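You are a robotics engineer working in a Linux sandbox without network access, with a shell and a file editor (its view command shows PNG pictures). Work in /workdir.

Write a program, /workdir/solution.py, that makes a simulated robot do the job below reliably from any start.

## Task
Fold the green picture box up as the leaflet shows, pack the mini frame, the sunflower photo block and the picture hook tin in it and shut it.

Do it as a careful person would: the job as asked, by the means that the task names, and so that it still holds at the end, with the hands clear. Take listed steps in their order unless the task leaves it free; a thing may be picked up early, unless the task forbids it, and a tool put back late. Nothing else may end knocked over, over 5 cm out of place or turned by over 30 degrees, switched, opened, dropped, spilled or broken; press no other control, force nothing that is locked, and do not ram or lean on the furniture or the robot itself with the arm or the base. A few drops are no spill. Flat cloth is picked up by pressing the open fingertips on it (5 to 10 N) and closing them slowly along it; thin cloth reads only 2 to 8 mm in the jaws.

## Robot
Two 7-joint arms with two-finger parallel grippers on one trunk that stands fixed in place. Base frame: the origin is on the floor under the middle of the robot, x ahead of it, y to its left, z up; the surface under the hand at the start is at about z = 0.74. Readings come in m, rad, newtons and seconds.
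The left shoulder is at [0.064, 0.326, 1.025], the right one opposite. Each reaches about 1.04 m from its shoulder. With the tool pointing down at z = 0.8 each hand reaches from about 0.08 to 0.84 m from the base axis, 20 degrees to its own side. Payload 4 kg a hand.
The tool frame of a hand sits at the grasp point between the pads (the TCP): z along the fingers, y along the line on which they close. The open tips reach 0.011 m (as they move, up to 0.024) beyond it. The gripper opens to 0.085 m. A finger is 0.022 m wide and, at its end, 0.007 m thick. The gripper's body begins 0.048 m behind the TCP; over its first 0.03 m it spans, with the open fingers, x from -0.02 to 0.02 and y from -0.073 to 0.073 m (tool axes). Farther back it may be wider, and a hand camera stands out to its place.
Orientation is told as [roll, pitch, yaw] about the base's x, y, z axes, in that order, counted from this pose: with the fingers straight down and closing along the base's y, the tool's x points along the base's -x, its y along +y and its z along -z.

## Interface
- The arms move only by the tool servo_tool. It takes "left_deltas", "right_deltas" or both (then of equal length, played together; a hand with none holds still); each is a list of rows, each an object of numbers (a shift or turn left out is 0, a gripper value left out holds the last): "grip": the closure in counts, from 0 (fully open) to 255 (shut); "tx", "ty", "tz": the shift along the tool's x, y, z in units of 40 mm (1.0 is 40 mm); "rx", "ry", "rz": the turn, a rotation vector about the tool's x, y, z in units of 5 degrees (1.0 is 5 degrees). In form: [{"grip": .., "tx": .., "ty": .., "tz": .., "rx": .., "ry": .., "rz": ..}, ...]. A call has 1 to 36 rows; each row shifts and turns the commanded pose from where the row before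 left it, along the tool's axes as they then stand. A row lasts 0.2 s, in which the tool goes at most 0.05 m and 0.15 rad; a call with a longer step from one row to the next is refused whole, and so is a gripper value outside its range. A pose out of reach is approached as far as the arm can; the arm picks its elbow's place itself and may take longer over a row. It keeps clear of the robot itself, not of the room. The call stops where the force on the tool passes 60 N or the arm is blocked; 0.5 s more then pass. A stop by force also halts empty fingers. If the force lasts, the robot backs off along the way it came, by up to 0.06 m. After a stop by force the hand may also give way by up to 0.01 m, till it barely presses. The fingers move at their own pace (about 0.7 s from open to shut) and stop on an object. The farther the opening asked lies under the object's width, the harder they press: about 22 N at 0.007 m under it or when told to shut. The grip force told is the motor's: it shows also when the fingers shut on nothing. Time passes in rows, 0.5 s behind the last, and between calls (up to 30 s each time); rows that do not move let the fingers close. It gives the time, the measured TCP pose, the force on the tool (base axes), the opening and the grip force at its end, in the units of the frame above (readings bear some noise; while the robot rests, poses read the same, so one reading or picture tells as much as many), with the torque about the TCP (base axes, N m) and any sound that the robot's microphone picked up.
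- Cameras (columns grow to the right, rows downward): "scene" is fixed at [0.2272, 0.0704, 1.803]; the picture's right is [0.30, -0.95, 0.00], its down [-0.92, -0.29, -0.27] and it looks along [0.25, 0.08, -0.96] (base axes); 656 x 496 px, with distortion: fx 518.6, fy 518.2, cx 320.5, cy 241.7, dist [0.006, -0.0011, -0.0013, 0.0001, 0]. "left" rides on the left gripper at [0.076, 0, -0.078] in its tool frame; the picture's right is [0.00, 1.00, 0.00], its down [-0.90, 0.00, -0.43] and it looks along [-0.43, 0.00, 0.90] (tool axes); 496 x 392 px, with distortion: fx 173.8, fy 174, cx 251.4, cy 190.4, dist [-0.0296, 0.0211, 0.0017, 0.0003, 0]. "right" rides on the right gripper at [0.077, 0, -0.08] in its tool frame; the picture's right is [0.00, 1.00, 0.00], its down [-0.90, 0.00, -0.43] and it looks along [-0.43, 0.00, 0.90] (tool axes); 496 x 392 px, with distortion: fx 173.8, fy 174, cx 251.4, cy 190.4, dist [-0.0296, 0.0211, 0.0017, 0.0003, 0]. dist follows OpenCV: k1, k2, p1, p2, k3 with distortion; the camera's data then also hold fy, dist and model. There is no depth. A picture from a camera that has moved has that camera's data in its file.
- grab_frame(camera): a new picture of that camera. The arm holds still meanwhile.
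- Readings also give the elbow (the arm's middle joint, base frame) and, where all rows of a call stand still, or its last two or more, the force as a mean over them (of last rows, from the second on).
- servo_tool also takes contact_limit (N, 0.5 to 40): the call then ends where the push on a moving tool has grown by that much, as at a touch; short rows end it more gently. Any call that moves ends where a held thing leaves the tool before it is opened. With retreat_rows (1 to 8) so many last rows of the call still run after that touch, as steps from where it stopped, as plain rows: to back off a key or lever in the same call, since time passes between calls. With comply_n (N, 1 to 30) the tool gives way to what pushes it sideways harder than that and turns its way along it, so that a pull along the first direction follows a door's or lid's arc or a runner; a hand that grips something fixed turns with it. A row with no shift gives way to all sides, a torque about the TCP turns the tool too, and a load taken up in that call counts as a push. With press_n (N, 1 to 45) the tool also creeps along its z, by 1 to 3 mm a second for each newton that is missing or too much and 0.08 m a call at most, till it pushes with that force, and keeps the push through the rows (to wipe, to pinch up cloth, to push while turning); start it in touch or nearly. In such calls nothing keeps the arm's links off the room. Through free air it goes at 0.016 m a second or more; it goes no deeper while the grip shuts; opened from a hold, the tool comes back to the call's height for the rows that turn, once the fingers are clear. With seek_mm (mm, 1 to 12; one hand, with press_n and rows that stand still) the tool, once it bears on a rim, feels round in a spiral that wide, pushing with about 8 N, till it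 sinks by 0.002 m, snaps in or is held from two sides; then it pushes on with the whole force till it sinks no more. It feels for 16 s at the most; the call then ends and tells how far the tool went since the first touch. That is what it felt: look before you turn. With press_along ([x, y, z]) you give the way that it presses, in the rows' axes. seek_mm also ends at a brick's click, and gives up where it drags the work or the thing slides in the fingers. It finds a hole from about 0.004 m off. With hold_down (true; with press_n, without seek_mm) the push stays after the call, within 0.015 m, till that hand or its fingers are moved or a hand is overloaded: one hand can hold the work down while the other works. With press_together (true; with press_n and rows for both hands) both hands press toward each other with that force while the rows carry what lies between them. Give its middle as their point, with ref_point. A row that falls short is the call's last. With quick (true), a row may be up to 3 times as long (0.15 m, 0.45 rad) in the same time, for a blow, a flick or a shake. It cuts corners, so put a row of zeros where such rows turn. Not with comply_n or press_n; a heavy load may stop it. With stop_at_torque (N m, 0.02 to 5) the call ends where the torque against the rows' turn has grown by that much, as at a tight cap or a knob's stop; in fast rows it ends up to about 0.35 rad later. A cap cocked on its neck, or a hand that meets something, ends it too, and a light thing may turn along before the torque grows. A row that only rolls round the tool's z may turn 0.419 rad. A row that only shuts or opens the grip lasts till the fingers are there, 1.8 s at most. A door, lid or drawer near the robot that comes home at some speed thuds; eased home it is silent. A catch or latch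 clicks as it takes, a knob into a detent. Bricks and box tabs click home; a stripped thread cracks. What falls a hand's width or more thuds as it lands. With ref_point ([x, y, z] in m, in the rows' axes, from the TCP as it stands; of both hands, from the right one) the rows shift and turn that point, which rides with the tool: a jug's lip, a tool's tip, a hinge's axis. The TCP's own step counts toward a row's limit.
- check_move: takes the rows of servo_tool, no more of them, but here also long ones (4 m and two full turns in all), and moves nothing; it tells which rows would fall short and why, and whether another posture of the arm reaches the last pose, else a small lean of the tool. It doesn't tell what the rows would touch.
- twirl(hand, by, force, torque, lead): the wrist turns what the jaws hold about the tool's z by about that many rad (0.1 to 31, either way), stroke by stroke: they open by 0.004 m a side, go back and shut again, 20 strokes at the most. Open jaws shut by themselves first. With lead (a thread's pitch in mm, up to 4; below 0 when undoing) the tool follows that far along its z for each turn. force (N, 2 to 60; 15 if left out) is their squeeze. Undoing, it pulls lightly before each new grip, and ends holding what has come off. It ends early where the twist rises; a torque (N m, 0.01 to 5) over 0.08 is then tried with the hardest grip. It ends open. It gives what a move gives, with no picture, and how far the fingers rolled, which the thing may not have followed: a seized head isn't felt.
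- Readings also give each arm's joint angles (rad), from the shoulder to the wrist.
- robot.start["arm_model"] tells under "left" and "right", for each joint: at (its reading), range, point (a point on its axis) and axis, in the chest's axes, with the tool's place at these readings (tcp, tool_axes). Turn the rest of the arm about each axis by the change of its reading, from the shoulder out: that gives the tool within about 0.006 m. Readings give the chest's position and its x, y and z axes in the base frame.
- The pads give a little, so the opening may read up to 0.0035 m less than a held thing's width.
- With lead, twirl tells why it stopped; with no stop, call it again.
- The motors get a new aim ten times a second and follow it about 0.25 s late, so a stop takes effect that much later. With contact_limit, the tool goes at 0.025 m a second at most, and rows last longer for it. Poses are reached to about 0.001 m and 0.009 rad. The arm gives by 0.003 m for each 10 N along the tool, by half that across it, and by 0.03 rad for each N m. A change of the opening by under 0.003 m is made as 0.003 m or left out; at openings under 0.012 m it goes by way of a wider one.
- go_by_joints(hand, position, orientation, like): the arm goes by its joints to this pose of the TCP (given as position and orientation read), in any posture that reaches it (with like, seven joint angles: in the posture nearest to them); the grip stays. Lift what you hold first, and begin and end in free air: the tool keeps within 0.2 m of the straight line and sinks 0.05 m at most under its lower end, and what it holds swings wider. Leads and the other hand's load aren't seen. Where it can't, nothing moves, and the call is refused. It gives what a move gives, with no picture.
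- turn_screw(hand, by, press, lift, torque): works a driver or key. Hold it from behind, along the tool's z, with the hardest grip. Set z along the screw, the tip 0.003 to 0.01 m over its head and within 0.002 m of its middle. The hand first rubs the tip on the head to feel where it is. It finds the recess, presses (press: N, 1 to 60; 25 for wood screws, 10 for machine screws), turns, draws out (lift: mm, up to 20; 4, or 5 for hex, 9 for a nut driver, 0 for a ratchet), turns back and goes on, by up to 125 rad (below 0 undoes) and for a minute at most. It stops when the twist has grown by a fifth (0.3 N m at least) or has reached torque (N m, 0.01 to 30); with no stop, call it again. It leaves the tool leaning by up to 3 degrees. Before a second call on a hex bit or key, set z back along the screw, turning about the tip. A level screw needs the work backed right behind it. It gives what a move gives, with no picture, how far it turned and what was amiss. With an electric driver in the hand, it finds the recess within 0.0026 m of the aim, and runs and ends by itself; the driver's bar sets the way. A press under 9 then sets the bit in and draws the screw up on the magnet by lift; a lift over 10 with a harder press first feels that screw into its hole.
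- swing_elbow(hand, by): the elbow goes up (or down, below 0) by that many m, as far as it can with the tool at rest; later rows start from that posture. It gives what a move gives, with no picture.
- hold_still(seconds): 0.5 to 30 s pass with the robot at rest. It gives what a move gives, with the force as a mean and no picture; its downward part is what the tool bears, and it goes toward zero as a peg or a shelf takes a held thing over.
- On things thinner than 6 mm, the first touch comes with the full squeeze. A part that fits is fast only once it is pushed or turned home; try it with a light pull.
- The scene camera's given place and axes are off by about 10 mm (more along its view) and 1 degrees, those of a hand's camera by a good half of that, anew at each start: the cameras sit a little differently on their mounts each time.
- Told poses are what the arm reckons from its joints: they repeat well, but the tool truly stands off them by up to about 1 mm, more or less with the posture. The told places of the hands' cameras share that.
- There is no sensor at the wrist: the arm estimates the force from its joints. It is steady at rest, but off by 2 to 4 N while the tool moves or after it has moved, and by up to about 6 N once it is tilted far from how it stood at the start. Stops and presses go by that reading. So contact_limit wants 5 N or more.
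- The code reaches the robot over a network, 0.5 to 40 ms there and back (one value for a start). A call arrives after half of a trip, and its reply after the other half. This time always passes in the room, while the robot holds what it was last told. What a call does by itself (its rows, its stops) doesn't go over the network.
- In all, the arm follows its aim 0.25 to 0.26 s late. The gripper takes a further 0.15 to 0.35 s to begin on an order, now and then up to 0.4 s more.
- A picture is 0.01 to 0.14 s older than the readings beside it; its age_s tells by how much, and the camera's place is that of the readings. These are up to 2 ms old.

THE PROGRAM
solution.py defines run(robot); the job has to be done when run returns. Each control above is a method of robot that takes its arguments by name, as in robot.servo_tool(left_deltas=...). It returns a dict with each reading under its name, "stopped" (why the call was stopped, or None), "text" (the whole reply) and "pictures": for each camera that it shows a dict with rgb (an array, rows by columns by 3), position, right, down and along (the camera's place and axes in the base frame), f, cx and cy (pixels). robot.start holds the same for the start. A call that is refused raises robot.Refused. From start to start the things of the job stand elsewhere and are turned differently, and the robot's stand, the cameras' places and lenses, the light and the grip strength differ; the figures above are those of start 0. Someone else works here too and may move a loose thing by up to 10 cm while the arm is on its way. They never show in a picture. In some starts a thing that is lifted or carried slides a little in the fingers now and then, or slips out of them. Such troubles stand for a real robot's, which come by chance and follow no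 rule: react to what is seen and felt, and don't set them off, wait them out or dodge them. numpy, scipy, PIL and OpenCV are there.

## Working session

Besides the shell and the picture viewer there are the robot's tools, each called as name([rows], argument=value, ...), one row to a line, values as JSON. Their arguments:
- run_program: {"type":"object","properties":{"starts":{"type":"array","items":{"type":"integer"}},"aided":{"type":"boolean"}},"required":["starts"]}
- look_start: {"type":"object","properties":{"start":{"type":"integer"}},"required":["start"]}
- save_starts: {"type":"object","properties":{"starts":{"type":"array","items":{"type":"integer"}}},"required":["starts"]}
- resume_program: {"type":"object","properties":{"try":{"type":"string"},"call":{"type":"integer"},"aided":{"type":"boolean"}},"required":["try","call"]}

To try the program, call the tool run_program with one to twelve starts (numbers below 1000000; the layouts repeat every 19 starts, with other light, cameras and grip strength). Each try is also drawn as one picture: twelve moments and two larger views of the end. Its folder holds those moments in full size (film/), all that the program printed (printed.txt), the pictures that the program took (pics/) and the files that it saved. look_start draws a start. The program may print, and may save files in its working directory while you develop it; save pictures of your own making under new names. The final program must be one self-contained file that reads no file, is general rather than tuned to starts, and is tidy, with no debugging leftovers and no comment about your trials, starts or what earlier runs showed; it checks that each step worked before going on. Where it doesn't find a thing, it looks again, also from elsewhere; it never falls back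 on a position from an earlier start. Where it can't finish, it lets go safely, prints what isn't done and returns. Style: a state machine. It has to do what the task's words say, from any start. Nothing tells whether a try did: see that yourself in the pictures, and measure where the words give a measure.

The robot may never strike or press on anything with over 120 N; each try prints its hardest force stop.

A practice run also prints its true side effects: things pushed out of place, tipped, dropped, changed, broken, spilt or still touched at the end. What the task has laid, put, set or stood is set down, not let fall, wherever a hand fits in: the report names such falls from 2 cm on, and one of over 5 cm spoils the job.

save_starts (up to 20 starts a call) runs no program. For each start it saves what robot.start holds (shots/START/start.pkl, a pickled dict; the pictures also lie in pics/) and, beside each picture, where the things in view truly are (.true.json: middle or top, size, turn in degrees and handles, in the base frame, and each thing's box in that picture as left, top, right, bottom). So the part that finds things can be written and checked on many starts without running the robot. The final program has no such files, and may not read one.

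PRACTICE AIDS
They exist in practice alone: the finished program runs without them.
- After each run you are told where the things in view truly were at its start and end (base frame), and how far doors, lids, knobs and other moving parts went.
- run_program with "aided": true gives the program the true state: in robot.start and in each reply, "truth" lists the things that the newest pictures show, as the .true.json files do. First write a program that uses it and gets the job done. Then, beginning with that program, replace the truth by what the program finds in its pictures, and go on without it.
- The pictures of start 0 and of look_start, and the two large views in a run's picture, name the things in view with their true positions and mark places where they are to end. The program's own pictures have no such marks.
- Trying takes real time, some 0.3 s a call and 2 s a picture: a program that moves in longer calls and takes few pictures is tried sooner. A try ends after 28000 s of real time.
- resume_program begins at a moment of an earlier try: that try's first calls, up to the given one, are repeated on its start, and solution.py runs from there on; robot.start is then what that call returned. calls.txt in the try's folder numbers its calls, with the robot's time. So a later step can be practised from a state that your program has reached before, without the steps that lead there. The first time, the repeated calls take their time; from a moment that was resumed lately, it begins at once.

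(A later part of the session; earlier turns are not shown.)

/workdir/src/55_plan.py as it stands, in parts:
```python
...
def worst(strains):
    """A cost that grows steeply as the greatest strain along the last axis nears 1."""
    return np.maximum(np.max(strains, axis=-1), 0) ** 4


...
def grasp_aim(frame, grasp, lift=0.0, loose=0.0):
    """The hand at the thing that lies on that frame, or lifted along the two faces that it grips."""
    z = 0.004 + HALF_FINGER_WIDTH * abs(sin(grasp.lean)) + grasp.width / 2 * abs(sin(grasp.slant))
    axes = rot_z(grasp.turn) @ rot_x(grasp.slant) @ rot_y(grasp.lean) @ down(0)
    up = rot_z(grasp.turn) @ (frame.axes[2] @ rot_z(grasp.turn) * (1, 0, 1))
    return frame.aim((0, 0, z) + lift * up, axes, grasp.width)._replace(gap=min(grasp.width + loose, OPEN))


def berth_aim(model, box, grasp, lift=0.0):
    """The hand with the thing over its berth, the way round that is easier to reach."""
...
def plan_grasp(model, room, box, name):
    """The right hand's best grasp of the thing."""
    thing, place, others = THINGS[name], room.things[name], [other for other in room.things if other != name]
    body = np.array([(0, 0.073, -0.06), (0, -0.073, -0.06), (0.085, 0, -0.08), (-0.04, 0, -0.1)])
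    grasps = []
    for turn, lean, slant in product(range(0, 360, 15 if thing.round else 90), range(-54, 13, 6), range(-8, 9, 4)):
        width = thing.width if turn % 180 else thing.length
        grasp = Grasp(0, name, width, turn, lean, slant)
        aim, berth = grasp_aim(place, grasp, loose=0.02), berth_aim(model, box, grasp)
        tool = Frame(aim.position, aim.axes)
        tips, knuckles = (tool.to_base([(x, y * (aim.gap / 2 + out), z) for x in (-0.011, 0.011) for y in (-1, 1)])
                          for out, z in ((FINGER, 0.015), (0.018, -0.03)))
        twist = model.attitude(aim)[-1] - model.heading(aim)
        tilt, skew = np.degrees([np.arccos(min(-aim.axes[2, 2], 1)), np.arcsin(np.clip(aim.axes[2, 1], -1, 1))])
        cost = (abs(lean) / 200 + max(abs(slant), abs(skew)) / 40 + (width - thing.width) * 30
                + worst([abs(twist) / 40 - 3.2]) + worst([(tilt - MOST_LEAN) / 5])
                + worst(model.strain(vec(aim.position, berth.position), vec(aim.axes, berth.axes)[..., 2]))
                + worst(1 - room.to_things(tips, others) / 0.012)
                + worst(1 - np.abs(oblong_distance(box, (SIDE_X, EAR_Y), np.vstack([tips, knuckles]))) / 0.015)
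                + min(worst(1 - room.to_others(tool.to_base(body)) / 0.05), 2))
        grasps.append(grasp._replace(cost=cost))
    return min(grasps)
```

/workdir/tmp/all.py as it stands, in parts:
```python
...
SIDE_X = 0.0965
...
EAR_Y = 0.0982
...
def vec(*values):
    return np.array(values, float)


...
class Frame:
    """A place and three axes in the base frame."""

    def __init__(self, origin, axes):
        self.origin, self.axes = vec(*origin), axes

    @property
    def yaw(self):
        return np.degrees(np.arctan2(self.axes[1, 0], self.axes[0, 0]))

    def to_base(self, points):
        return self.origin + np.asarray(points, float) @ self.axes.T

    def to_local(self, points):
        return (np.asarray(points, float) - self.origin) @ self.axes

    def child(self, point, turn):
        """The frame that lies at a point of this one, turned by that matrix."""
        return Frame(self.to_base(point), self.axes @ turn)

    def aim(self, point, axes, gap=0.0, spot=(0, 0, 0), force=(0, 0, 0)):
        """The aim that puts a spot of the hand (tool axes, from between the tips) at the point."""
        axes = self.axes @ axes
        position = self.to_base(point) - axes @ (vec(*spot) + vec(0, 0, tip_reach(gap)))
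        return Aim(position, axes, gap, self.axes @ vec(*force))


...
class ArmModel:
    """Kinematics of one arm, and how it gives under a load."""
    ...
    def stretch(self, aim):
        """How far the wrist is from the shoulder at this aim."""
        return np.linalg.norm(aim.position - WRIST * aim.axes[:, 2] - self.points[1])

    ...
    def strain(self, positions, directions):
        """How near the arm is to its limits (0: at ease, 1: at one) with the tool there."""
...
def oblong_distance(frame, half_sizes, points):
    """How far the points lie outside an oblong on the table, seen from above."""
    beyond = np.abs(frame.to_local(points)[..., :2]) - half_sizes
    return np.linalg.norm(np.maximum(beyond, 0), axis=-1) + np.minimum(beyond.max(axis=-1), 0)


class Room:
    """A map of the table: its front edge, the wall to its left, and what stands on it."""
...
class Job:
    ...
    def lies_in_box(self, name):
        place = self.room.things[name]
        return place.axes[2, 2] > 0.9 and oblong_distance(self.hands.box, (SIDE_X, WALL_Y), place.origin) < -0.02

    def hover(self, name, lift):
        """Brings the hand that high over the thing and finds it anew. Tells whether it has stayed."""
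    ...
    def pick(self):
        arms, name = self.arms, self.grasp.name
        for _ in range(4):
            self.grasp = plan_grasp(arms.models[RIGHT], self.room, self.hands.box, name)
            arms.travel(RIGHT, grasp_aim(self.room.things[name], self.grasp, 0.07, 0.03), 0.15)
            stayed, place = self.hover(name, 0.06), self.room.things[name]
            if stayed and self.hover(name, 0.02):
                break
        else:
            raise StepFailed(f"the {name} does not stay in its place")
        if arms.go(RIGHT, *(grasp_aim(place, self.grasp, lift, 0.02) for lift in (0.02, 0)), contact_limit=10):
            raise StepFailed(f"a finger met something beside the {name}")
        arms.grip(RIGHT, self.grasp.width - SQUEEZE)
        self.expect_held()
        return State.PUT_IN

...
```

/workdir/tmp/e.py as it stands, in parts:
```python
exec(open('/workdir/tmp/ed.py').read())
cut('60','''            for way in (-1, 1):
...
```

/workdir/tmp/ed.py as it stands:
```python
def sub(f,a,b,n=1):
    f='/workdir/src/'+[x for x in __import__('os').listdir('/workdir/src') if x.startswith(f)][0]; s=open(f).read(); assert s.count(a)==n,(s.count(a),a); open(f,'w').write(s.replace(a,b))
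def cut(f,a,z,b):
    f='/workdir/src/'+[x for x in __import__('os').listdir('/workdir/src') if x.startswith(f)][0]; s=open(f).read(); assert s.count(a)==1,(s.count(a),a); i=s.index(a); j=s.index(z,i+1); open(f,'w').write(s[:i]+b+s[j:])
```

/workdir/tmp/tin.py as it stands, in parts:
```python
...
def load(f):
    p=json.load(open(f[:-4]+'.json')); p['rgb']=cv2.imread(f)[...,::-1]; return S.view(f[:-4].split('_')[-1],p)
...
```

```bash
cd /workdir && python3 - <<'E'
exec(open('/workdir/tmp/ed.py').read())
sub('55','''        aim, berth = grasp_aim(place, grasp, loose=0.02), berth_aim(model, box, grasp)
        tool = Frame(aim.position, aim.axes)
''','''        aim = grasp_aim(place, grasp, loose=0.02)
        positions, axes, _, _ = map(np.array, zip(aim, grasp_aim(place, grasp, 0.06), berth_aim(model, box, grasp)))
        tool = Frame(aim.position, aim.axes)
        hidden = np.prod(oblong_distance(box, (SIDE_X, EAR_Y), tool.to_base([(0, 0, 0), (0.06, 0, -0.06)]))) < 0
''')
sub('55','''(width - thing.width) * 30
''','''(width - thing.width) * 30 + hidden
''')
sub('55','''worst(model.strain(vec(aim.position, berth.position), vec(aim.axes, berth.axes)[..., 2]))''','''worst(model.strain(positions, axes[..., 2]))''')
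E
cat > tmp/q8.py <<'E'
exec(open('dev/lib.py').read())
src=open('tmp/src_v3/55_plan.py').read()
for d in sorted(glob.glob('runs/069*')):
    S=pickle.load(open(d+'/states.pkl','rb')); k=int(d.split('start')[1])%19
    st=pickle.load(open(f'shots/{k}/start.pkl','rb')); M=ArmModel(st['arm_model']['right'],np.array(st['chest position']))
    print(d); seen=set()
    for name,c,s in S:
        if name!='PICK': continue
        room=Room.__new__(Room); room.__dict__.update(s['room']); room.things={k:Frame(*v) for k,v in s['room']['things'].items()}; box=Frame(*s['box'])
        for n,p in room.things.items():
            key=(n,tuple(np.round(p.origin*50)))
            if n in s['packed'] or key in seen: continue
            seen.add(key); t=time.process_time(); g=plan_grasp(M,room,box,n); t=time.process_time()-t; a=grasp_aim(p,g)
            print('  ',n[:4],box.to_local(p.origin).round(3),round(np.degrees(np.arccos(min(1,p.axes[2,2])))),f'cost {g.cost:.2f}',g[3:],'cam',box.to_local(a.position+a.axes@(.077,0,-.08)),'stretch',[round(float(M.stretch(grasp_aim(p,g,l))),3) for l in (0,.07)],f'{t:.1f}s')
E
export OMP_NUM_THREADS=1 OPENBLAS_NUM_THREADS=1; python3 tmp/q8.py
```

```text
runs/069_start38
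   mini [-0.07 -0.33  0.  ] 0 cost 0.03 (90, -6, 0) cam [-0.01 -0.3   0.11] stretch [0.434, 0.447] 0.2s
   sunf [ 0.12 -0.37  0.  ] 0 cost 0.09 (270, -18, 0) cam [ 0.11 -0.41  0.13] stretch [0.689, 0.696] 0.1s
   pict [-0.13 -0.24  0.  ] 0 cost 0.00 (0, 0, 0) cam [-0.12 -0.31  0.1 ] stretch [0.46, 0.473] 1.1s
   mini [ 0.03 -0.19  0.  ] 0 cost 0.03 (270, -6, 0) cam [ 0.09 -0.2   0.11] stretch [0.593, 0.603] 0.1s
   sunf [ 0.02 -0.03  0.  ] 0 cost 0.09 (90, -18, 0) cam [0.02 0.01 0.13] stretch [0.643, 0.651] 0.1s
   pict [-0.   -0.17  0.  ] 0 cost 0.00 (15, 0, 0) cam [ 0.07 -0.16  0.1 ] stretch [0.606, 0.616] 0.9s
runs/069_start41
   mini [-0.01 -0.28  0.  ] 0 cost 0.00 (90, 0, 0) cam [ 0.06 -0.29  0.1 ] stretch [0.462, 0.474] 0.1s
   sunf [ 0.25 -0.18  0.  ] 0 cost 0.06 (90, -12, 0) cam [ 0.31 -0.18  0.12] stretch [0.681, 0.689] 0.1s
   pict [ 0.29 -0.33  0.  ] 0 cost 0.06 (135, -12, 0) cam [ 0.33 -0.3   0.12] stretch [0.678, 0.686] 0.8s
   mini [-0.02 -0.15  0.  ] 0 cost 0.00 (270, 0, 0) cam [-0.03 -0.23  0.1 ] stretch [0.521, 0.532] 0.2s
   sunf [ 0.05 -0.09  0.  ] 0 cost 0.50 (90, -18, 0) cam [ 0.05 -0.05  0.13] stretch [0.552, 0.561] 0.1s
   pict [ 0.29 -0.33  0.  ] 0 cost 0.06 (135, -12, 0) cam [ 0.33 -0.3   0.12] stretch [0.677, 0.685] 1.1s
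runs/069_start42
   mini [ 0.   -0.27  0.  ] 0 cost 0.07 (270, -12, 0) cam [ 0.03 -0.22  0.12] stretch [0.477, 0.488] 0.1s
   sunf [ 0.16 -0.33  0.  ] 0 cost 0.12 (90, -24, 0) cam [ 0.16 -0.3   0.13] stretch [0.555, 0.563] 0.1s
   pict [ 0.32 -0.28  0.  ] 0 cost 0.12 (195, -24, 0) cam [ 0.35 -0.27  0.13] stretch [0.679, 0.685] 0.9s
   mini [-0.02 -0.15  0.  ] 0 cost 0.07 (270, -12, 0) cam [-0.03 -0.1   0.12] stretch [0.563, 0.572] 0.1s
   sunf [ 0.04 -0.06  0.  ] 0 cost 0.25 (90, -24, -4) cam [ 0.03 -0.03  0.13] stretch [0.601, 0.608] 0.1s
   pict [ 0.   -0.13  0.  ] 0 cost 0.03 (285, 6, 0) cam [ 0.01 -0.22  0.1 ] stretch [0.616, 0.626] 1.2s
   pict [ 0.   -0.13  0.  ] 0 cost 0.03 (285, 6, 0) cam [ 0.01 -0.22  0.1 ] stretch [0.616, 0.625] 1.6s
runs/069_start43
   mini [-0.09 -0.33  0.  ] 0 cost 0.06 (270, -12, 0) cam [-0.05 -0.3   0.12] stretch [0.457, 0.469] 0.1s
   sunf [ 0.03 -0.3   0.  ] 0 cost 0.17 (270, -30, 0) cam [ 0.04 -0.3   0.14] stretch [0.496, 0.502] 0.2s
   pict [ 0.13 -0.34  0.  ] 0 cost 0.04 (90, -6, 0) cam [ 0.19 -0.34  0.11] stretch [0.694, 0.702] 1.1s
   mini [-0.03 -0.11  0.04] 66 cost 0.15 (90, -30, 0) cam [-0.03 -0.24  0.08] stretch [0.575, 0.582] 0.2s
   sunf [ 0.02 -0.05  0.  ] 0 cost 0.26 (270, -24, 0) cam [ 0.02 -0.02  0.13] stretch [0.692, 0.698] 0.1s
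   pict [ 0.   -0.05  0.  ] 0 cost 0.04 (105, -6, 0) cam [0.01 0.02 0.11] stretch [0.69, 0.698] 0.9s
runs/069_start45
   mini [ 0.01 -0.38  0.  ] 0 cost 0.05 (270, -6, 0) cam [ 0.07 -0.36  0.11] stretch [0.427, 0.44] 0.1s
   sunf [ 0.21 -0.29  0.  ] 0 cost 0.09 (270, -18, 0) cam [ 0.26 -0.28  0.13] stretch [0.596, 0.604] 0.1s
   pict [ 0.07 -0.26  0.  ] 0 cost 0.00 (0, 0, 0) cam [ 0.05 -0.19  0.1 ] stretch [0.576, 0.586] 0.9s
   mini [-0.02 -0.16  0.  ] 0 cost 0.04 (270, -6, 0) cam [-0.02 -0.09  0.11] stretch [0.555, 0.565] 0.1s
   sunf [ 0.02 -0.18  0.  ] 0 cost 0.09 (90, -18, 0) cam [-0.02 -0.16  0.13] stretch [0.634, 0.642] 0.1s
   pict [ 0.   -0.04  0.  ] 0 cost 0.00 (75, 0, 0) cam [0.03 0.03 0.1 ] stretch [0.678, 0.687] 0.8s
runs/069_start46
runs/069_start48
   mini [-0.05 -0.37  0.  ] 0 cost 0.00 (270, 0, 0) cam [ 0.02 -0.35  0.1 ] stretch [0.325, 0.342] 0.2s
   sunf [ 0.09 -0.34  0.  ] 0 cost 0.00 (270, 0, 0) cam [ 0.17 -0.33  0.1 ] stretch [0.467, 0.479] 0.1s
   pict [ 0.19 -0.32  0.  ] 0 cost 0.00 (0, 0, 0) cam [ 0.18 -0.25  0.1 ] stretch [0.567, 0.577] 0.9s
   mini [-0.05 -0.39  0.  ] 0 cost 0.00 (270, 0, 0) cam [ 0.02 -0.41  0.1 ] stretch [0.323, 0.341] 0.1s
   sunf [ 0.03 -0.11  0.03] 72 cost 0.18 (90, -36, 0) cam [ 0.03 -0.24  0.07] stretch [0.42, 0.429] 0.1s
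   pict [ 0.01 -0.03  0.  ] 0 cost 0.00 (90, 0, 0) cam [0.01 0.04 0.1 ] stretch [0.588, 0.598] 0.9s
runs/069_start50
   mini [ 0.11 -0.32  0.  ] 0 cost 0.03 (90, -6, 0) cam [ 0.1  -0.25  0.11] stretch [0.635, 0.644] 0.1s
   sunf [-0.04 -0.31  0.  ] 0 cost 0.10 (90, -18, 0) cam [-0.04 -0.27  0.13] stretch [0.44, 0.451] 0.1s
   pict [-0.08 -0.21  0.  ] 0 cost 0.00 (0, 0, 0) cam [-0.  -0.2  0.1] stretch [0.519, 0.53] 0.9s
   mini [-0.04 -0.07  0.03] 48 cost 0.36 (90, -36, -4) cam [-0.05  0.03  0.12] stretch [0.679, 0.69] 0.1s
```

```bash
cd /workdir && sed -n 225,262p runs/069_start50/trace.txt | cut -c1-200; cat dev/replay.py | head -40; cat dev/res.py
```

```text
253 638s run:1416 
256 639s let_go:1447  |l -142.9,180.8,319.8 F0,0,-3 g85.1
257 640s let_go:1448  |l -142.9,180.8,319.8 F0,0,-3 g85.1
258 642s let_go:1447  |r -39.8,-21.8,84.5 F-0,-1,-1 g84.8
259 643s let_go:1448  |r -39.9,-21.6,194.6 F1,-2,2 g84.8
== CHOOSE try 1 after call 259
260 644s choose:1675  |r -40.1,-21.7,199.8 F-2,-0,1 g84.8
261 653s park:1496  |r -40.3,-524.0,319.8 F1,-2,2 g84.8
264 LOC 0.5297,0.2057,2.2 err -0.3,0.7,-0.0
265 657s look_from:1469  |r 0.2,-159.2,99.8 F-0,-0,1 g84.8
267 664s look_from:1469  |r 0.5,-49.3,99.9 F-1,-3,2 g84.8
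== PICK try 1 after call 268
269 697s pick:1711  |r -46.7,-61.4,119.5 F-0,-2,-0 g84.8
270 697s hover:1698  |r -46.8,-60.7,109.7 F0,-1,-0 g84.8
272 704s hover:1698  |r -44.3,-58.0,61.6 F1,-1,-1 g84.8
274 715s pick:1711  |r -44.8,-59.5,128.6 F1,1,1 g84.8
   >> right hand out of reach, approached as far as the arm can: row 3 (row 3: joint 4, 6 at its end (1 is at the shoulder); short by 0.035 m and 0.017 rad)  [0.984, 1.4, -1.487, 0.026, 1.799, 2.028, 
!! the right hand does not reach
275 716s let_go:1447  |l -142.9,180.8,319.8 F-1,1,-3 g85.1
276 717s let_go:1448  |l -142.9,180.8,319.8 F-1,1,-3 g85.1
277 718s let_go:1447  |r -44.8,-59.5,128.5 F1,1,1 g84.8
278 720s let_go:1448  |r -74.9,-101.8,239.1 F-0,-1,0 g84.8
== CHOOSE try 2 after call 278
279 721s choose:1675  |r -74.9,-101.3,238.7 F0,-2,0 g84.8
280 729s park:1496  |r 53.6,-427.6,320.0 F1,-3,-0 g84.8
283 LOC 0.5298,0.2058,2.3 err -0.1,0.8,0.1
284 732s look_from:1469  |r 26.0,-159.3,98.6 F1,-0,-0 g84.8
286 739s look_from:1469  |r 26.3,-48.9,98.9 F-0,-2,2 g84.8
== PICK try 2 after call 287
288 772s pick:1711  |r -44.0,-61.5,119.6 F1,-1,1 g84.8
289 772s hover:1698  |r -44.7,-62.0,110.0 F0,-2,-0 g84.8
291 778s hover:1698  |r -45.4,-58.3,61.7 F-2,-0,0 g84.8
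293 787s pick:1711  |r -45.4,-59.2,149.8 F-0,-2,2 g84.8
   >> right hand out of reach, approached as far as the arm can: row 3 (row 3: joint 4, 6 at its end (1 is at the shoulder); short by 0.013 m and 0.017 rad)  [0.986, 1.363, -1.031, 0.026, 1.367, 2.037
!! the right hand does not reach
294 788s let_go:1447  |l -142.9,180.8,319.8 F-0,-1,-2 g85.1
295 789s let_go:1448  |l -142.9,180.8,319.8 F-0,-1,-2 g85.1
296 791s let_go:1447  |r -45.4,-59.3,149.6 F-0,-2,2 g84.8
exec(open('dev/lib.py').read())
def pictures(d):
    out=[]
    for f in sorted(glob.glob(d+'/pics/*.png')):
        n,cam=os.path.basename(f)[:-4].split('_')
        if int(n): p=json.load(open(f[:-4]+'.json')); p['rgb']=cv2.imread(f)[...,::-1]; out.append((int(n),cam,p))
    return out
def survey(d):
    P=pictures(d); S=Sight(None); V=[S.view(c,p) for n,c,p in P[:9]]
    b,_=search_box(V[:3],Job.TABLE_MIDDLE,{},.28,60); b=S.fit(V,b,{},calibrate=True); V=S.balance(V,b)
    return P,S,V,b
# res.py RUN STATE [k] : writes tmp/resume.py with the job's state before that state's k-th entry
import sys,glob,pickle,base64,zlib
d=glob.glob(f'runs/{sys.argv[1]}')[0]; S=[s for s in pickle.load(open(d+'/states.pkl','rb')) if s[0]==sys.argv[2]][int((sys.argv[3:] or [0])[0])]
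r=S[2]['room']; r['distances']=r['distances'].clip(-.02,.1).round(3).astype('float16')
open('tmp/resume.py','w').write(f'\nRESUME = {base64.b64encode(zlib.compress(pickle.dumps(S)))!r}\n'); print(d,'call',S[1])
```

```bash
cd /workdir && python3 - <<'E'
exec(open('/workdir/tmp/ed.py').read())
sub('60','''            if stayed and self.hover(name, 0.02):''','''            if stayed and (not place.level or self.hover(name, 0.02)):''')
sub('60','''return place.axes[2, 2] > 0.9 and oblong''','''return place.level and oblong''')
sub('10','''    def to_base(self, points):''','''    @property
    def level(self):
        return self.axes[2, 2] > 0.9

    def to_base(self, points):''')
E
./mk.sh; cat src/20_box.py src/30_sight.py; awk 'length>120' src/[0-8]*.py
```

```text
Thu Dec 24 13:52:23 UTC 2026

# ---------------------------------------------------------------- the box

# A panel's own frame lies in the middle of its crease: x along the crease, y toward the free
# edge, z out of the inner face. place and turn give that frame in the parent's when flat.
Panel = namedtuple("Panel", "parent place turn outline")
SIDE_NAME = {-1: "near", 1: "far"}


def symmetric(*corners):
    return [*corners, *((-x, y) for x, y in reversed(corners))]


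def oblong(half_width, length):
    return symmetric((half_width, 0), (half_width, length))


def list_panels():
    tab = (0.072, INNER_WALL), (0.071, INNER_WALL + CARD), (0.038, INNER_WALL + CARD), (0.037, INNER_WALL)
    panels = {
        "floor": Panel(None, (0, 0), 0, symmetric((SIDE_X, -WALL_Y), (SIDE_X, WALL_Y))),
        "front wall": Panel("floor", (0, -WALL_Y), 180, oblong(0.098, WALL)),
        "wall top": Panel("front wall", (0, WALL), 0, oblong(0.094, WALL_TOP)),
        "inner wall": Panel("wall top", (0, WALL_TOP), 0, symmetric((0.0923, 0), (0.0923, INNER_WALL), *tab)),
        "back wall": Panel("floor", (0, WALL_Y), 0, oblong(0.098, WALL)),
        "lid": Panel("back wall", (0, WALL), 0, oblong(WING_X, LID)),
        "flap": Panel("lid", (0, LID), 0, symmetric((0.088, 0), (0.075, FLAP))),
    }
    ear = [(-0.0235, 0), (0.0247, 0), (0.0247, 0.04), (0.015, EAR), (-0.0235, EAR)]
    wing = [(0.006, 0), (0.186, 0), (0.17, WING), (0.055, WING), (0.027, 0.03), (0.012, 0.015)]
    for side, name in SIDE_NAME.items():
        panels[f"{name} side"] = Panel("floor", (side * SIDE_X, 0), -90 * side, oblong(EAR_Y, WALL))
        panels[f"{name} wing"] = Panel("lid", (side * WING_X, 0), -90 * side, [(-side * x, y) for x, y in wing])
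        for end, label in ((-1, "front"), (1, "back")):
            panels[f"{name} {label} ear"] = Panel(f"{name} side", (-side * end * EAR_Y, WALL / 2), 90 * side * end,
                                                  [(side * end * x, y) for x, y in ear])
    return panels


PANELS = list_panels()
LID_BORDER = symmetric((0.073, 0.02), (0.073, LID - 0.02))


def carried_by(names):
    """These panels and all that hang on them."""
    carried = []
    for name, panel in PANELS.items():
        if name in names or panel.parent in carried:
            carried.append(name)
    return carried


def sides_of(outline):
    """The starts, ends and outward normals of an outline's sides."""
    starts = np.c_[outline, np.zeros(len(outline))]
    ends = np.roll(starts, -1, axis=0)
    normals = np.cross(ends - starts, np.cross(starts, ends).sum(axis=0))
    return starts, ends, normals / np.linalg.norm(normals, axis=1, keepdims=True)


def points_on(outline, spacing=0.005):
    """Points along an outline, and the outward normal at each."""
    points, normals = [], []
    for start, end, normal in zip(*sides_of(outline)):
        count = int(np.linalg.norm(end - start) / spacing)
        points += [start + (end - start) * (index + 0.5) / count for index in range(count)]
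        normals += [normal] * count
    return np.array(points), np.array(normals)


RIMS = {name: points_on(panel.outline) for name, panel in PANELS.items()}
HULLS = {name: sides_of(cv2.convexHull(np.float32(panel.outline))[:, 0]) for name, panel in PANELS.items()}


def panel_frames(box, folds):
    """Each panel's frame, with the creases bent by the angles in folds."""
    frames = {None: box.child((0, 0, CARD / 2), np.eye(3))}
    for name, panel in PANELS.items():
        frames[name] = frames[panel.parent].child((*panel.place, 0), rot_z(panel.turn) @ rot_x(folds.get(name, 0)))
    del frames[None]
    return frames


def first_hit(frames, eye, points):
    """Where each ray from the eye meets the card first, as a share of the way to its point."""
    nearest = np.full(len(points), np.inf)
    for name, frame in frames.items():
        start, rays = frame.to_local(eye), (points - eye) @ frame.axes
        share = (np.copysign(CARD / 2, start[2]) - start[2]) / (rays[:, 2] + 1e-12)
        corners, _, normals = HULLS[name]
        inside = ((start + share[:, None] * rays) @ normals.T <= np.sum(corners * normals, axis=1)).all(axis=1)
        nearest = np.where(inside & (share > 0), np.minimum(nearest, share), nearest)
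    return nearest


# ---------------------------------------------------------------- seeing

GREEN, WOODEN = 0.1, -0.02
WOOD = vec(1.26, 0.98, 0.76)


class View:
    """A picture with its camera. A mount is the camera's shift and turn off its told place."""

    def __init__(self, camera, picture, mount, balance):
        self.camera, self.picture = camera, picture
        self.told = Frame(picture["position"], np.array([picture[key] for key in ("right", "down", "along")]).T)
        self.rgb = np.float32(picture["rgb"] * balance)
        self.remount(mount)

    def remount(self, mount):
        self.eye = self.told.child(mount[:3], Rotation.from_rotvec(mount[3:]).as_matrix())

    def project(self, points):
        """The pixel of each point; far outside the picture for a point that is out of view."""
        x, y, z = np.moveaxis(self.eye.to_local(points), -1, 0)
        x, y = x / np.maximum(z, 1e-3), y / np.maximum(z, 1e-3)
        k1, k2, p1, p2, k3 = self.picture.get("dist", np.zeros(5))
        square = np.minimum(x * x + y * y, 3.5)
        scale = 1 + square * (k1 + square * (k2 + square * k3))
        x, y = (x * scale + 2 * p1 * x * y + p2 * (square + 2 * x * x),
                y * scale + 2 * p2 * x * y + p1 * (square + 2 * y * y))
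        pixels = (self.picture["f"] * x + self.picture["cx"],
                  self.picture.get("fy", self.picture["f"]) * y + self.picture["cy"])
        return np.where((z > 0.02)[..., None], np.stack(pixels, axis=-1), -1e4)

    def colours(self, pixels):
        """The colour at each pixel, NaN outside the picture."""
        if not pixels.size:
            return np.zeros((*pixels.shape[:-1], 3))
        rows = np.float32(pixels).reshape(len(pixels), -1, 2)
        colours = cv2.remap(self.rgb, rows, None, cv2.INTER_LINEAR, borderValue=(np.nan,) * 3)
        return colours.reshape(*pixels.shape[:-1], 3)

    def colours_at(self, points):
        return self.colours(self.project(points))


def greenness(colours):
    red, green, _ = np.moveaxis(colours, -1, 0)
    return (green - red) / (green + red + 20)


def tint(colours):
    """How much redder and how much yellower than the table's wood the colours are."""
    red, green, blue = np.moveaxis(colours / WOOD, -1, 0)
    return (red - green) / (red + green + 10), (green - blue) / (green + blue + 10)


def is_wooden(colours):
    """Whether the colours are the table's, from cool shade to warm sunlight."""
    redder, yellower = tint(colours)
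    return (np.abs(redder - yellower / 2) < 0.03) & (np.abs(yellower - 0.035) < 0.08)


Rim = namedtuple("Rim", "name points normals clear")


def visible_rim(view, frames, name, margin=0.004):
    """The part of a panel's outline that no panel hides; clear tells where none lies behind it."""
    frame, eye = frames[name], view.eye.origin
    points, normals = RIMS[name]
    points = points + vec(0, 0, np.copysign(CARD / 2, frame.to_local(eye)[2]))
    rays = frame.to_local(eye) - points
    facing = np.abs(rays[:, 2]) > 0.08 * np.linalg.norm(rays, axis=1)
    seen = facing & (first_hit(frames, eye, frame.to_base(points - 0.001 * normals)) > 0.995)
    clear = np.isinf(first_hit(frames, eye, frame.to_base(points + margin * normals)))
    return Rim(name, points[seen], normals[seen], clear[seen])


def across(view, frame, rim):
    """The pixel of each rim point, and the direction in the picture that leads off the panel."""
    pixels = view.project(frame.to_base(rim.points))
    along = view.project(frame.to_base(rim.points + 0.001 * np.cross(rim.normals, (0, 0, 1)))) - pixels
    outward = view.project(frame.to_base(rim.points + 0.001 * rim.normals)) - pixels
    square = along[:, ::-1] * (1, -1) / (np.linalg.norm(along, axis=1, keepdims=True) + 1e-9)
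    return pixels, square * np.sign(np.sum(square * outward, axis=1, keepdims=True))


Match = namedtuple("Match", "view name points pixels directions")


def match_rim(view, frames, name, reach):
    """Finds where the green ends, within reach pixels of the panel's outline."""
    rim = visible_rim(view, frames, name)
    pixels, directions = across(view, frames[name], rim)
    steps = np.arange(-reach - 3, reach + 3.1, 0.5)
    colours = view.colours(pixels[:, None] + steps[:, None] * directions[:, None])
    excess, green = colours[..., 1] - colours[..., 0], greenness(colours)
    drop = np.nan_to_num(excess[:, 3:-7] - excess[:, 7:-3])
    real = (green[:, :-12] > GREEN) & (green[:, 12:] < WOODEN)
    best = np.argmax(drop[:, 1:-1] * real, axis=1)
    rows = np.arange(len(best))
    before, peak, behind = (drop[rows, best + index] for index in range(3))
    found = rim.clear & real[rows, best] & (peak >= np.maximum(before, behind)) & (peak > 8)
    shift = steps[best + 6] + 0.25 * (before - behind) / np.minimum(before - 2 * peak + behind, -1e-3)
    return Match(view, name, rim.points[found], (pixels + shift[:, None] * directions)[found], directions[found])


def outlines(view, frames):
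    """A mask of where the outlines of these panels lie in the picture."""
    mask = np.zeros(view.rgb.shape[:2], np.uint8)
    for name, frame in frames.items():
        rim = visible_rim(view, frames, name)
        along = 0.003 * np.cross(rim.normals, (0, 0, 1))
        strokes = view.project(frame.to_base(np.stack([rim.points - along, rim.points + along], axis=1)))
        cv2.polylines(mask, np.int32(strokes[(np.abs(strokes) < 1e3).all(axis=(1, 2))].round()), False, 1, 3)
    return mask


def edge_evidence(view, explained, frames, name):
    """How well the panel's outline shows. An edge counts for it unless another panel explains it."""
    rim = visible_rim(view, frames, name)
    if not len(rim.points):
        return 0
    pixels, directions = across(view, frames[name], rim)
    distances = np.linalg.norm(frames[name].to_base(rim.points) - view.eye.origin, axis=1, keepdims=True)
    slack = directions * (2 + 0.0015 * view.picture["f"] / distances)
    pixels = np.float32(pixels[:, None] + np.linspace(-1, 1, 9)[:, None] * slack[:, None])
    colours = view.colours(pixels)
    green = greenness(colours)
    edge = np.clip((green[:, 0] - green.min(axis=1) - 0.06) / 0.12, 0, 1)
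    card, wood = green[:, 0] > GREEN, np.hypot(*tint(colours[:, 0])) < 0.06
    own = ~cv2.remap(explained, pixels, None, cv2.INTER_NEAREST).any(axis=1)
    off_crease = rim.points[:, 1] > 0.001
    return np.nansum(off_crease * (card * edge * own - 0.5 * rim.clear * (card * (1 - edge) + wood)))


def moved(box, x, y, yaw):
    return box.child((x, y, 0), rot_z(yaw))


def search_box(views, box, folds, reach, turn):
    """The box's rough place, within reach and turn of the given one, and how much of it shows."""
    frames = panel_frames(box, folds)
    shifts = 0.014 * np.arange(-(reach // 0.014), reach // 0.014 + 1)
    shifts = np.stack(np.meshgrid(shifts, shifts, [0]), axis=-1).reshape(-1, 1, 3)
    probes = []
    for view in views:
        rims = [visible_rim(view, frames, name, 0.012) for name in PANELS]
        pair = [np.vstack([frames[rim.name].to_base(rim.points + off * rim.normals)[rim.clear] for rim in rims])[::4]
                for off in (-0.012, 0.012)]
        probes.append((view, *map(box.to_local, pair)))
    found = []
    for yaw in range(-turn, turn + 1, 4):
        turned = moved(box, 0, 0, yaw)
        hits = np.hstack([(greenness(view.colours_at(turned.to_base(inner) + shifts)) > GREEN)
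                          & (greenness(view.colours_at(turned.to_base(outer) + shifts)) < WOODEN)
                          for view, inner, outer in probes]).mean(axis=1)
        if yaw == 0:
            hits[len(hits) // 2] *= 1.1
        found.append((Frame(turned.origin + shifts[hits.argmax(), 0], turned.axes), hits.max()))
    return max(found, key=lambda entry: entry[1])


def measure_folds(views, box, folds, groups):
    """The folds, with the angle that shows best for each group of creases."""
    unsure = carried_by(sum(groups, ()))
    sure = {name: frame for name, frame in panel_frames(box, folds).items() if name not in unsure}
    masked = [(view, outlines(view, sure)) for view in views]
    for group in groups:
        choices = [{**folds, **dict.fromkeys(group, angle)} for angle in range(0, 111, 2)]
        scores = [sum(edge_evidence(view, mask, frames, name) for view, mask in masked for name in carried_by(group))
                  for frames in (panel_frames(box, choice) for choice in choices)]
        folds = choices[np.convolve(np.pad(scores, 1, "edge"), (1, 2, 1), "valid").argmax()]
    return folds


def lid_is_shut(views, box):
    """Whether the white border that is printed on the lid shows, and shows level with the walls."""
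    points, normals = points_on(LID_BORDER)
    probes = points + np.multiply.outer((0, -0.005, 0.005), normals) - vec(0, 0, CARD / 2)
    found = []
    for back, slope in product(range(82, 93, 2), range(160, 186)):
        lid = panel_frames(box, {"back wall": back, "lid": slope - back})["lid"]
        red = np.hstack([view.colours_at(lid.to_base(probes))[..., 0] for view in views]) + 5
        found.append((np.nanmean(np.clip(red[0] / red[1:].max(axis=0) - 1.1, 0, 1)), slope))
    contrast, slope = max(found)
    return contrast > 0.15 and slope >= 178


class Sight:
    """Takes pictures, knows how each camera is off, and fits the box's model to what they show."""

    def __init__(self, arms):
        self.arms = arms
        self.mounts = {camera: np.zeros(6) for camera in CAMERAS}
        self.balances = {camera: np.ones(3) for camera in CAMERAS}

    def view(self, camera, picture):
        return View(camera, picture, self.mounts[camera], self.balances[camera])

    def look(self, *cameras):
        return [self.view(camera, self.arms.picture(camera)) for camera in cameras]

    def balance(self, views, blank):
        """Takes each camera's colour cast out, by the wood round the flat box."""
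        ring = blank.to_base([(x, y, 0) for x in (-0.16, 0.16) for y in np.arange(-0.2, 0.4, 0.005)]
                             + [(x, y, 0) for y in (-0.225, 0.4) for x in np.arange(-0.15, 0.15, 0.005)])
        for camera in CAMERAS:
            colours = np.vstack([view.colours_at(ring) for view in views if view.camera == camera])
            wood = colours[greenness(colours) < 2 * WOODEN]
            if len(wood) > 20:
                self.balances[camera] *= WOOD / np.median(wood / wood.mean(axis=1, keepdims=True), axis=0)
        return [self.view(view.camera, view.picture) for view in views]

    def fit(self, views, box, folds, names=tuple(PANELS), calibrate=False):
        """The box's place at which the named panels fit best. To calibrate, the mounts are fitted too."""
        cameras = CAMERAS if calibrate else ()
        spread = np.ravel([np.repeat((0.012, 0.02) if camera == "scene" else (0.006, 0.012), 3) for camera in cameras])

        def misses(values):
            self.mounts.update(zip(cameras, values[3:].reshape(-1, 6)))
            for view in views:
                view.remount(self.mounts[view.camera])
            frames = panel_frames(moved(box, *values[:3]), folds)
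            off = [np.sum((view.project(frames[name].to_base(points)) - pixels) * directions, axis=1)
                   for view, name, points, pixels, directions in matches if len(points)]
            return np.concatenate([*off, values[:3] / (0.01, 0.01, 3), values[3:] / spread / 2])

        for reach in (16, 8, 4, 2):
            matches = [match_rim(view, panel_frames(box, folds), name, reach) for view in views for name in names]
            start = np.r_[0, 0, 0, np.ravel([self.mounts[camera] for camera in cameras])]
            values = least_squares(misses, start, loss="soft_l1", f_scale=reach / 6, x_scale="jac").x
            misses(values)
            box = moved(box, *values[:3])
        return box
```

run_program(starts=[46,43,2010,57,59,61,64,67,75,74,63,60])

```text
start 46: the program ran to its end; ended at 544 s after 294 calls; force stops 0; side effects: none; picture: runs/070_start46/film.png
truly, at the start (base frame, m): green picture box middle [0.521, 0.24, 0.741], turned 22.0 degrees; mini frame middle [0.439, -0.12, 0.748], turned -73.0 degrees; green picture box inside top [0.52, 0.242, 0.743], turned 22.0 degrees; sunflower photo block middle [0.411, -0.007, 0.748], turned -160.0 degrees; picture hook tin middle [0.679, -0.094, 0.748], turned 25.0 degrees; green picture box inner wall middle [0.59, 0.066, 0.741], turned to -0.0 degrees (shut 90.0, open 0.0); green picture box left front ear middle [0.454, 0.076, 0.741], turned to -0.0 degrees (shut 90.0, open 0.0); green picture box wall top middle [0.579, 0.093, 0.741], turned to -0.0 degrees (shut 90.0, open 0.0); green picture box back wall middle [0.474, 0.36, 0.741], turned to -0.0 degrees (shut 90.0, open 0.0); green picture box left back ear middle [0.36, 0.314, 0.741], turned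 to 0.0 degrees (shut 90.0, open 0.0); green picture box front wall middle [0.568, 0.121, 0.741], turned to -0.0 degrees (shut 90.0, open 0.0); green picture box left side middle [0.407, 0.195, 0.741], turned to 0.0 degrees (shut 90.0, open 0.0); green picture box right back ear middle [0.589, 0.404, 0.741], turned to 0.0 degrees (shut 90.0, open 0.0); green picture box right side middle [0.636, 0.286, 0.741], turned to 0.0 degrees (shut 90.0, open 0.0); green picture box lid middle [0.429, 0.474, 0.741], turned to 0.0 degrees (shut 90.0, open 0.0); mantel clock middle [0.7, -0.345, 0.809], turned -90.0 degrees
truly, at the end (base frame, m): green picture box middle [0.516, 0.267, 0.741], turned -13.0 degrees; mini frame middle [0.439, -0.12, 0.748], turned -73.0 degrees; green picture box inside top [0.517, 0.269, 0.743], turned -13.0 degrees; sunflower photo block middle [0.411, -0.007, 0.748], turned -160.0 degrees; picture hook tin middle [0.679, -0.094, 0.748], turned 25.0 degrees; green picture box right side middle [0.616, 0.244, 0.768], turned to 78.0 degrees (shut 90.0, open 0.0); green picture box left side middle [0.418, 0.29, 0.768], turned to 79.5 degrees (shut 90.0, open 0.0); green picture box right front ear middle [0.565, 0.155, 0.774], turned to 90.9 degrees (shut 90.0, open 0.0); green picture box left front ear middle [0.423, 0.188, 0.773], turned to 89.8 degrees (shut 90.0, open 0.0); green picture box right back ear middle [0.612, 0.351, 0.773], turned to 79.9 degrees (shut 90.0, open 0.0); green picture box left back ear middle [0.469, 0.386, 0.773], turned to 76.6 degrees (shut 90.0, open 0.0); green picture box front wall middle [0.487, 0.142, 0.742], turned to 0.0 degrees (shut 90.0, open 0.0); green picture box back wall middle [0.546, 0.392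, 0.742], turned to 0.0 degrees (shut 90.0, open 0.0); green picture box wall top middle [0.48, 0.113, 0.742], turned to -0.0 degrees (shut 90.0, open 0.0); green picture box inner wall middle [0.473, 0.084, 0.742], turned to 0.0 degrees (shut 90.0, open 0.0); green picture box lid middle [0.574, 0.512, 0.742], turned to -0.1 degrees (shut 90.0, open 0.0)
truly, parts that move: green picture box inner wall turns from 90 (shut) to 0 (open) degrees: -0 at the start, -0 to -0 on the way, 0 at the end; green picture box left front ear turns from 90 (shut) to 0 (open) degrees: -0 at the start, -22.2 to 152.8 on the way, 89.8 at the end; green picture box wall top turns from 90 (shut) to 0 (open) degrees: -0 at the start, -0 to -0 on the way, -0 at the end; green picture box back wall turns from 90 (shut) to 0 (open) degrees: -0 at the start, -0 to 0.2 on the way, 0 at the end; green picture box left back ear turns from 90 (shut) to 0 (open) degrees: 0 at the start, -22.2 to 160.4 on the way, 76.6 at the end; green picture box front wall turns from 90 (shut) to 0 (open) degrees: -0 at the start, -0 to 0.2 on the way, 0 at the end; green picture box left side turns from 90 (shut) to 0 (open) degrees: 0 at the start, 0 to 144.3 on the way, 79.5 at the end; green picture box right back ear turns from 90 (shut) to 0 (open) degrees: 0 at the start, -23.1 to 150.3 on the way, 79.9 at the end
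Could not fold the front wall up: the front wall stands at 0 degrees only
Could not fold the front wall up: the front wall stands at 12 degrees only
Could not fold the front wall up: the box does not stay in its place
Could not fold the front wall up: the box does not stay in its place
Could not fold the front wall up: the front wall stands at 4 degrees only
Could not fold the front wall up: the box does not stay in its place
Not done: fold the front wall up; roll the inner wall over and lock its tabs; make room for the lid; raise the back wall and fold the near wing in; fold the far wing in; fold the flap in; find the things to pack; pick them up; lay them in the box; make room for shutting the box; shut the lid.
Not packed: mini frame, sunflower photo block, picture hook tin.
final

start 43: the program ran to its end; ended at 783 s after 337 calls; force stops 0; side effects: none; picture: runs/070_start43/film.png
truly, at the start (base frame, m): green picture box middle [0.647, 0.176, 0.741], turned 17.0 degrees; mini frame middle [0.537, -0.145, 0.748], turned 138.0 degrees; green picture box inside top [0.647, 0.177, 0.743], turned 17.0 degrees; sunflower photo block middle [0.647, -0.092, 0.748], turned 87.0 degrees; picture hook tin middle [0.75, -0.118, 0.748], turned -48.0 degrees; green picture box left back ear middle [0.492, 0.261, 0.741], turned to 0.0 degrees (shut 90.0, open 0.0); green picture box left side middle [0.529, 0.139, 0.741], turned to 0.0 degrees (shut 90.0, open 0.0); green picture box back wall middle [0.609, 0.298, 0.741], turned to -0.0 degrees (shut 90.0, open 0.0); green picture box left lid wing middle [0.464, 0.386, 0.741], turned to 0.0 degrees (shut 90.0, open 0.0); green picture box lid middle [0.573, 0.416, 0.741], turned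 to 0.0 degrees (shut 90.0, open 0.0); green picture box left front ear middle [0.567, 0.017, 0.741], turned to -0.0 degrees (shut 90.0, open 0.0); mantel clock middle [0.8, -0.345, 0.809], turned -90.0 degrees; green picture box right back ear middle [0.727, 0.334, 0.741], turned to 0.0 degrees (shut 90.0, open 0.0); green picture box front wall middle [0.685, 0.053, 0.741], turned to -0.0 degrees (shut 90.0, open 0.0); green picture box right side middle [0.765, 0.212, 0.741], turned to 0.0 degrees (shut 90.0, open 0.0); winding key middle [0.85, -0.345, 0.818], turned to 0.0 degrees (shut 0.0, open 360.0)
truly, at the end (base frame, m): green picture box wall top middle [0.623, 0.057, 0.795], turned to 88.1 degrees (shut 90.0, open 0.0); green picture box lid middle [0.595, 0.157, 0.793], turned to 91.5 degrees (shut 90.0, open 0.0); green picture box front wall middle [0.624, 0.054, 0.768], turned to 89.5 degrees (shut 90.0, open 0.0); green picture box lid flap middle [0.621, 0.064, 0.77], turned to 88.5 degrees (shut 90.0, open 0.0); green picture box inner wall middle [0.622, 0.061, 0.769], turned to 91.1 degrees (shut 90.0, open 0.0); green picture box back wall middle [0.57, 0.25, 0.768], turned to 89.1 degrees (shut 90.0, open 0.0); green picture box right front ear middle [0.688, 0.075, 0.768], turned to 89.6 degrees (shut 90.0, open 0.0); green picture box right lid wing middle [0.685, 0.178, 0.772], turned to 91.2 degrees (shut 90.0, open 0.0); green picture box left lid wing middle [0.508, 0.13, 0.772], turned to 89.6 degrees (shut 90.0, open 0.0); green picture box right side middle [0.69, 0.178, 0.768], turned to 89.3 degrees (shut 90.0, open 0.0); green picture box left side middle [0.504, 0.126, 0.768], turned to 89.4 degrees (shut 90.0, open 0.0); mantel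 clock middle [0.8, -0.345, 0.809], turned -90.0 degrees; green picture box leaflet middle [0.987, 0.179, 0.873], turned -77.0 degrees; winding key middle [0.85, -0.345, 0.818], turned to 0.0 degrees (shut 0.0, open 360.0)
truly, parts that move: green picture box left back ear turns from 90 (shut) to 0 (open) degrees: 0 at the start, -27.1 to 154.3 on the way, 91 at the end; green picture box left side turns from 90 (shut) to 0 (open) degrees: 0 at the start, 0 to 146 on the way, 89.4 at the end; green picture box back wall turns from 90 (shut) to 0 (open) degrees: -0 at the start, -0.7 to 90.5 on the way, 89.1 at the end; green picture box left lid wing turns from 90 (shut) to 0 (open) degrees: 0 at the start, 0 to 152.5 on the way, 89.6 at the end; green picture box lid turns from 90 (shut) to 0 (open) degrees: 0 at the start, -0.2 to 91.5 on the way, 91.5 at the end; green picture box left front ear turns from 90 (shut) to 0 (open) degrees: -0 at the start, -27.2 to 146.7 on the way, 89.6 at the end; green picture box right back ear turns from 90 (shut) to 0 (open) degrees: 0 at the start, -14.1 to 153.3 on the way, 89.6 at the end; green picture box front wall turns from 90 (shut) to 0 (open) degrees: -0 at the start, -0 to 93.6 on the way, 89.5 at the end
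The box is folded, packed and shut.
final

start 2010: the program ran to its end; ended at 870 s after 362 calls; force stops 0; side effects: none; picture: runs/070_start2010/film.png
truly, at the start (base frame, m): green picture box middle [0.53, 0.164, 0.741], turned 32.0 degrees; mini frame middle [0.499, -0.097, 0.748], turned 171.0 degrees; green picture box inside top [0.529, 0.166, 0.743], turned 32.0 degrees; sunflower photo block middle [0.733, -0.139, 0.748], turned 14.0 degrees; picture hook tin middle [0.594, -0.146, 0.748], turned -43.0 degrees; green picture box back wall middle [0.462, 0.273, 0.741], turned to -0.0 degrees (shut 90.0, open 0.0); green picture box left side middle [0.425, 0.099, 0.741], turned to 0.0 degrees (shut 90.0, open 0.0); green picture box right side middle [0.634, 0.229, 0.741], turned to 0.0 degrees (shut 90.0, open 0.0); green picture box left back ear middle [0.358, 0.207, 0.741], turned to 0.0 degrees (shut 90.0, open 0.0); green picture box right back ear middle [0.567, 0.337, 0.741], turned to 0.0 degrees (shut 90.0, open 0.0); mantel clock middle [0.7, -0.395, 0.809], turned -90.0 degrees; green picture box left front ear middle [0.493, -0.009, 0.741], turned to -0.0 degrees (shut 90.0, open 0.0); green picture box front wall middle [0.598, 0.055, 0.741], turned to -0.0 degrees (shut 90.0, open 0.0); green picture box lid middle [0.397, 0.377, 0.741], turned to -0.0 degrees (shut 90.0, open 0.0); green picture box wall top middle [0.613, 0.03, 0.741], turned to -0.0 degrees (shut 90.0, open 0.0); green picture box right front ear middle [0.702, 0.121, 0.741], turned to -0.0 degrees (shut 90.0, open 0.0)
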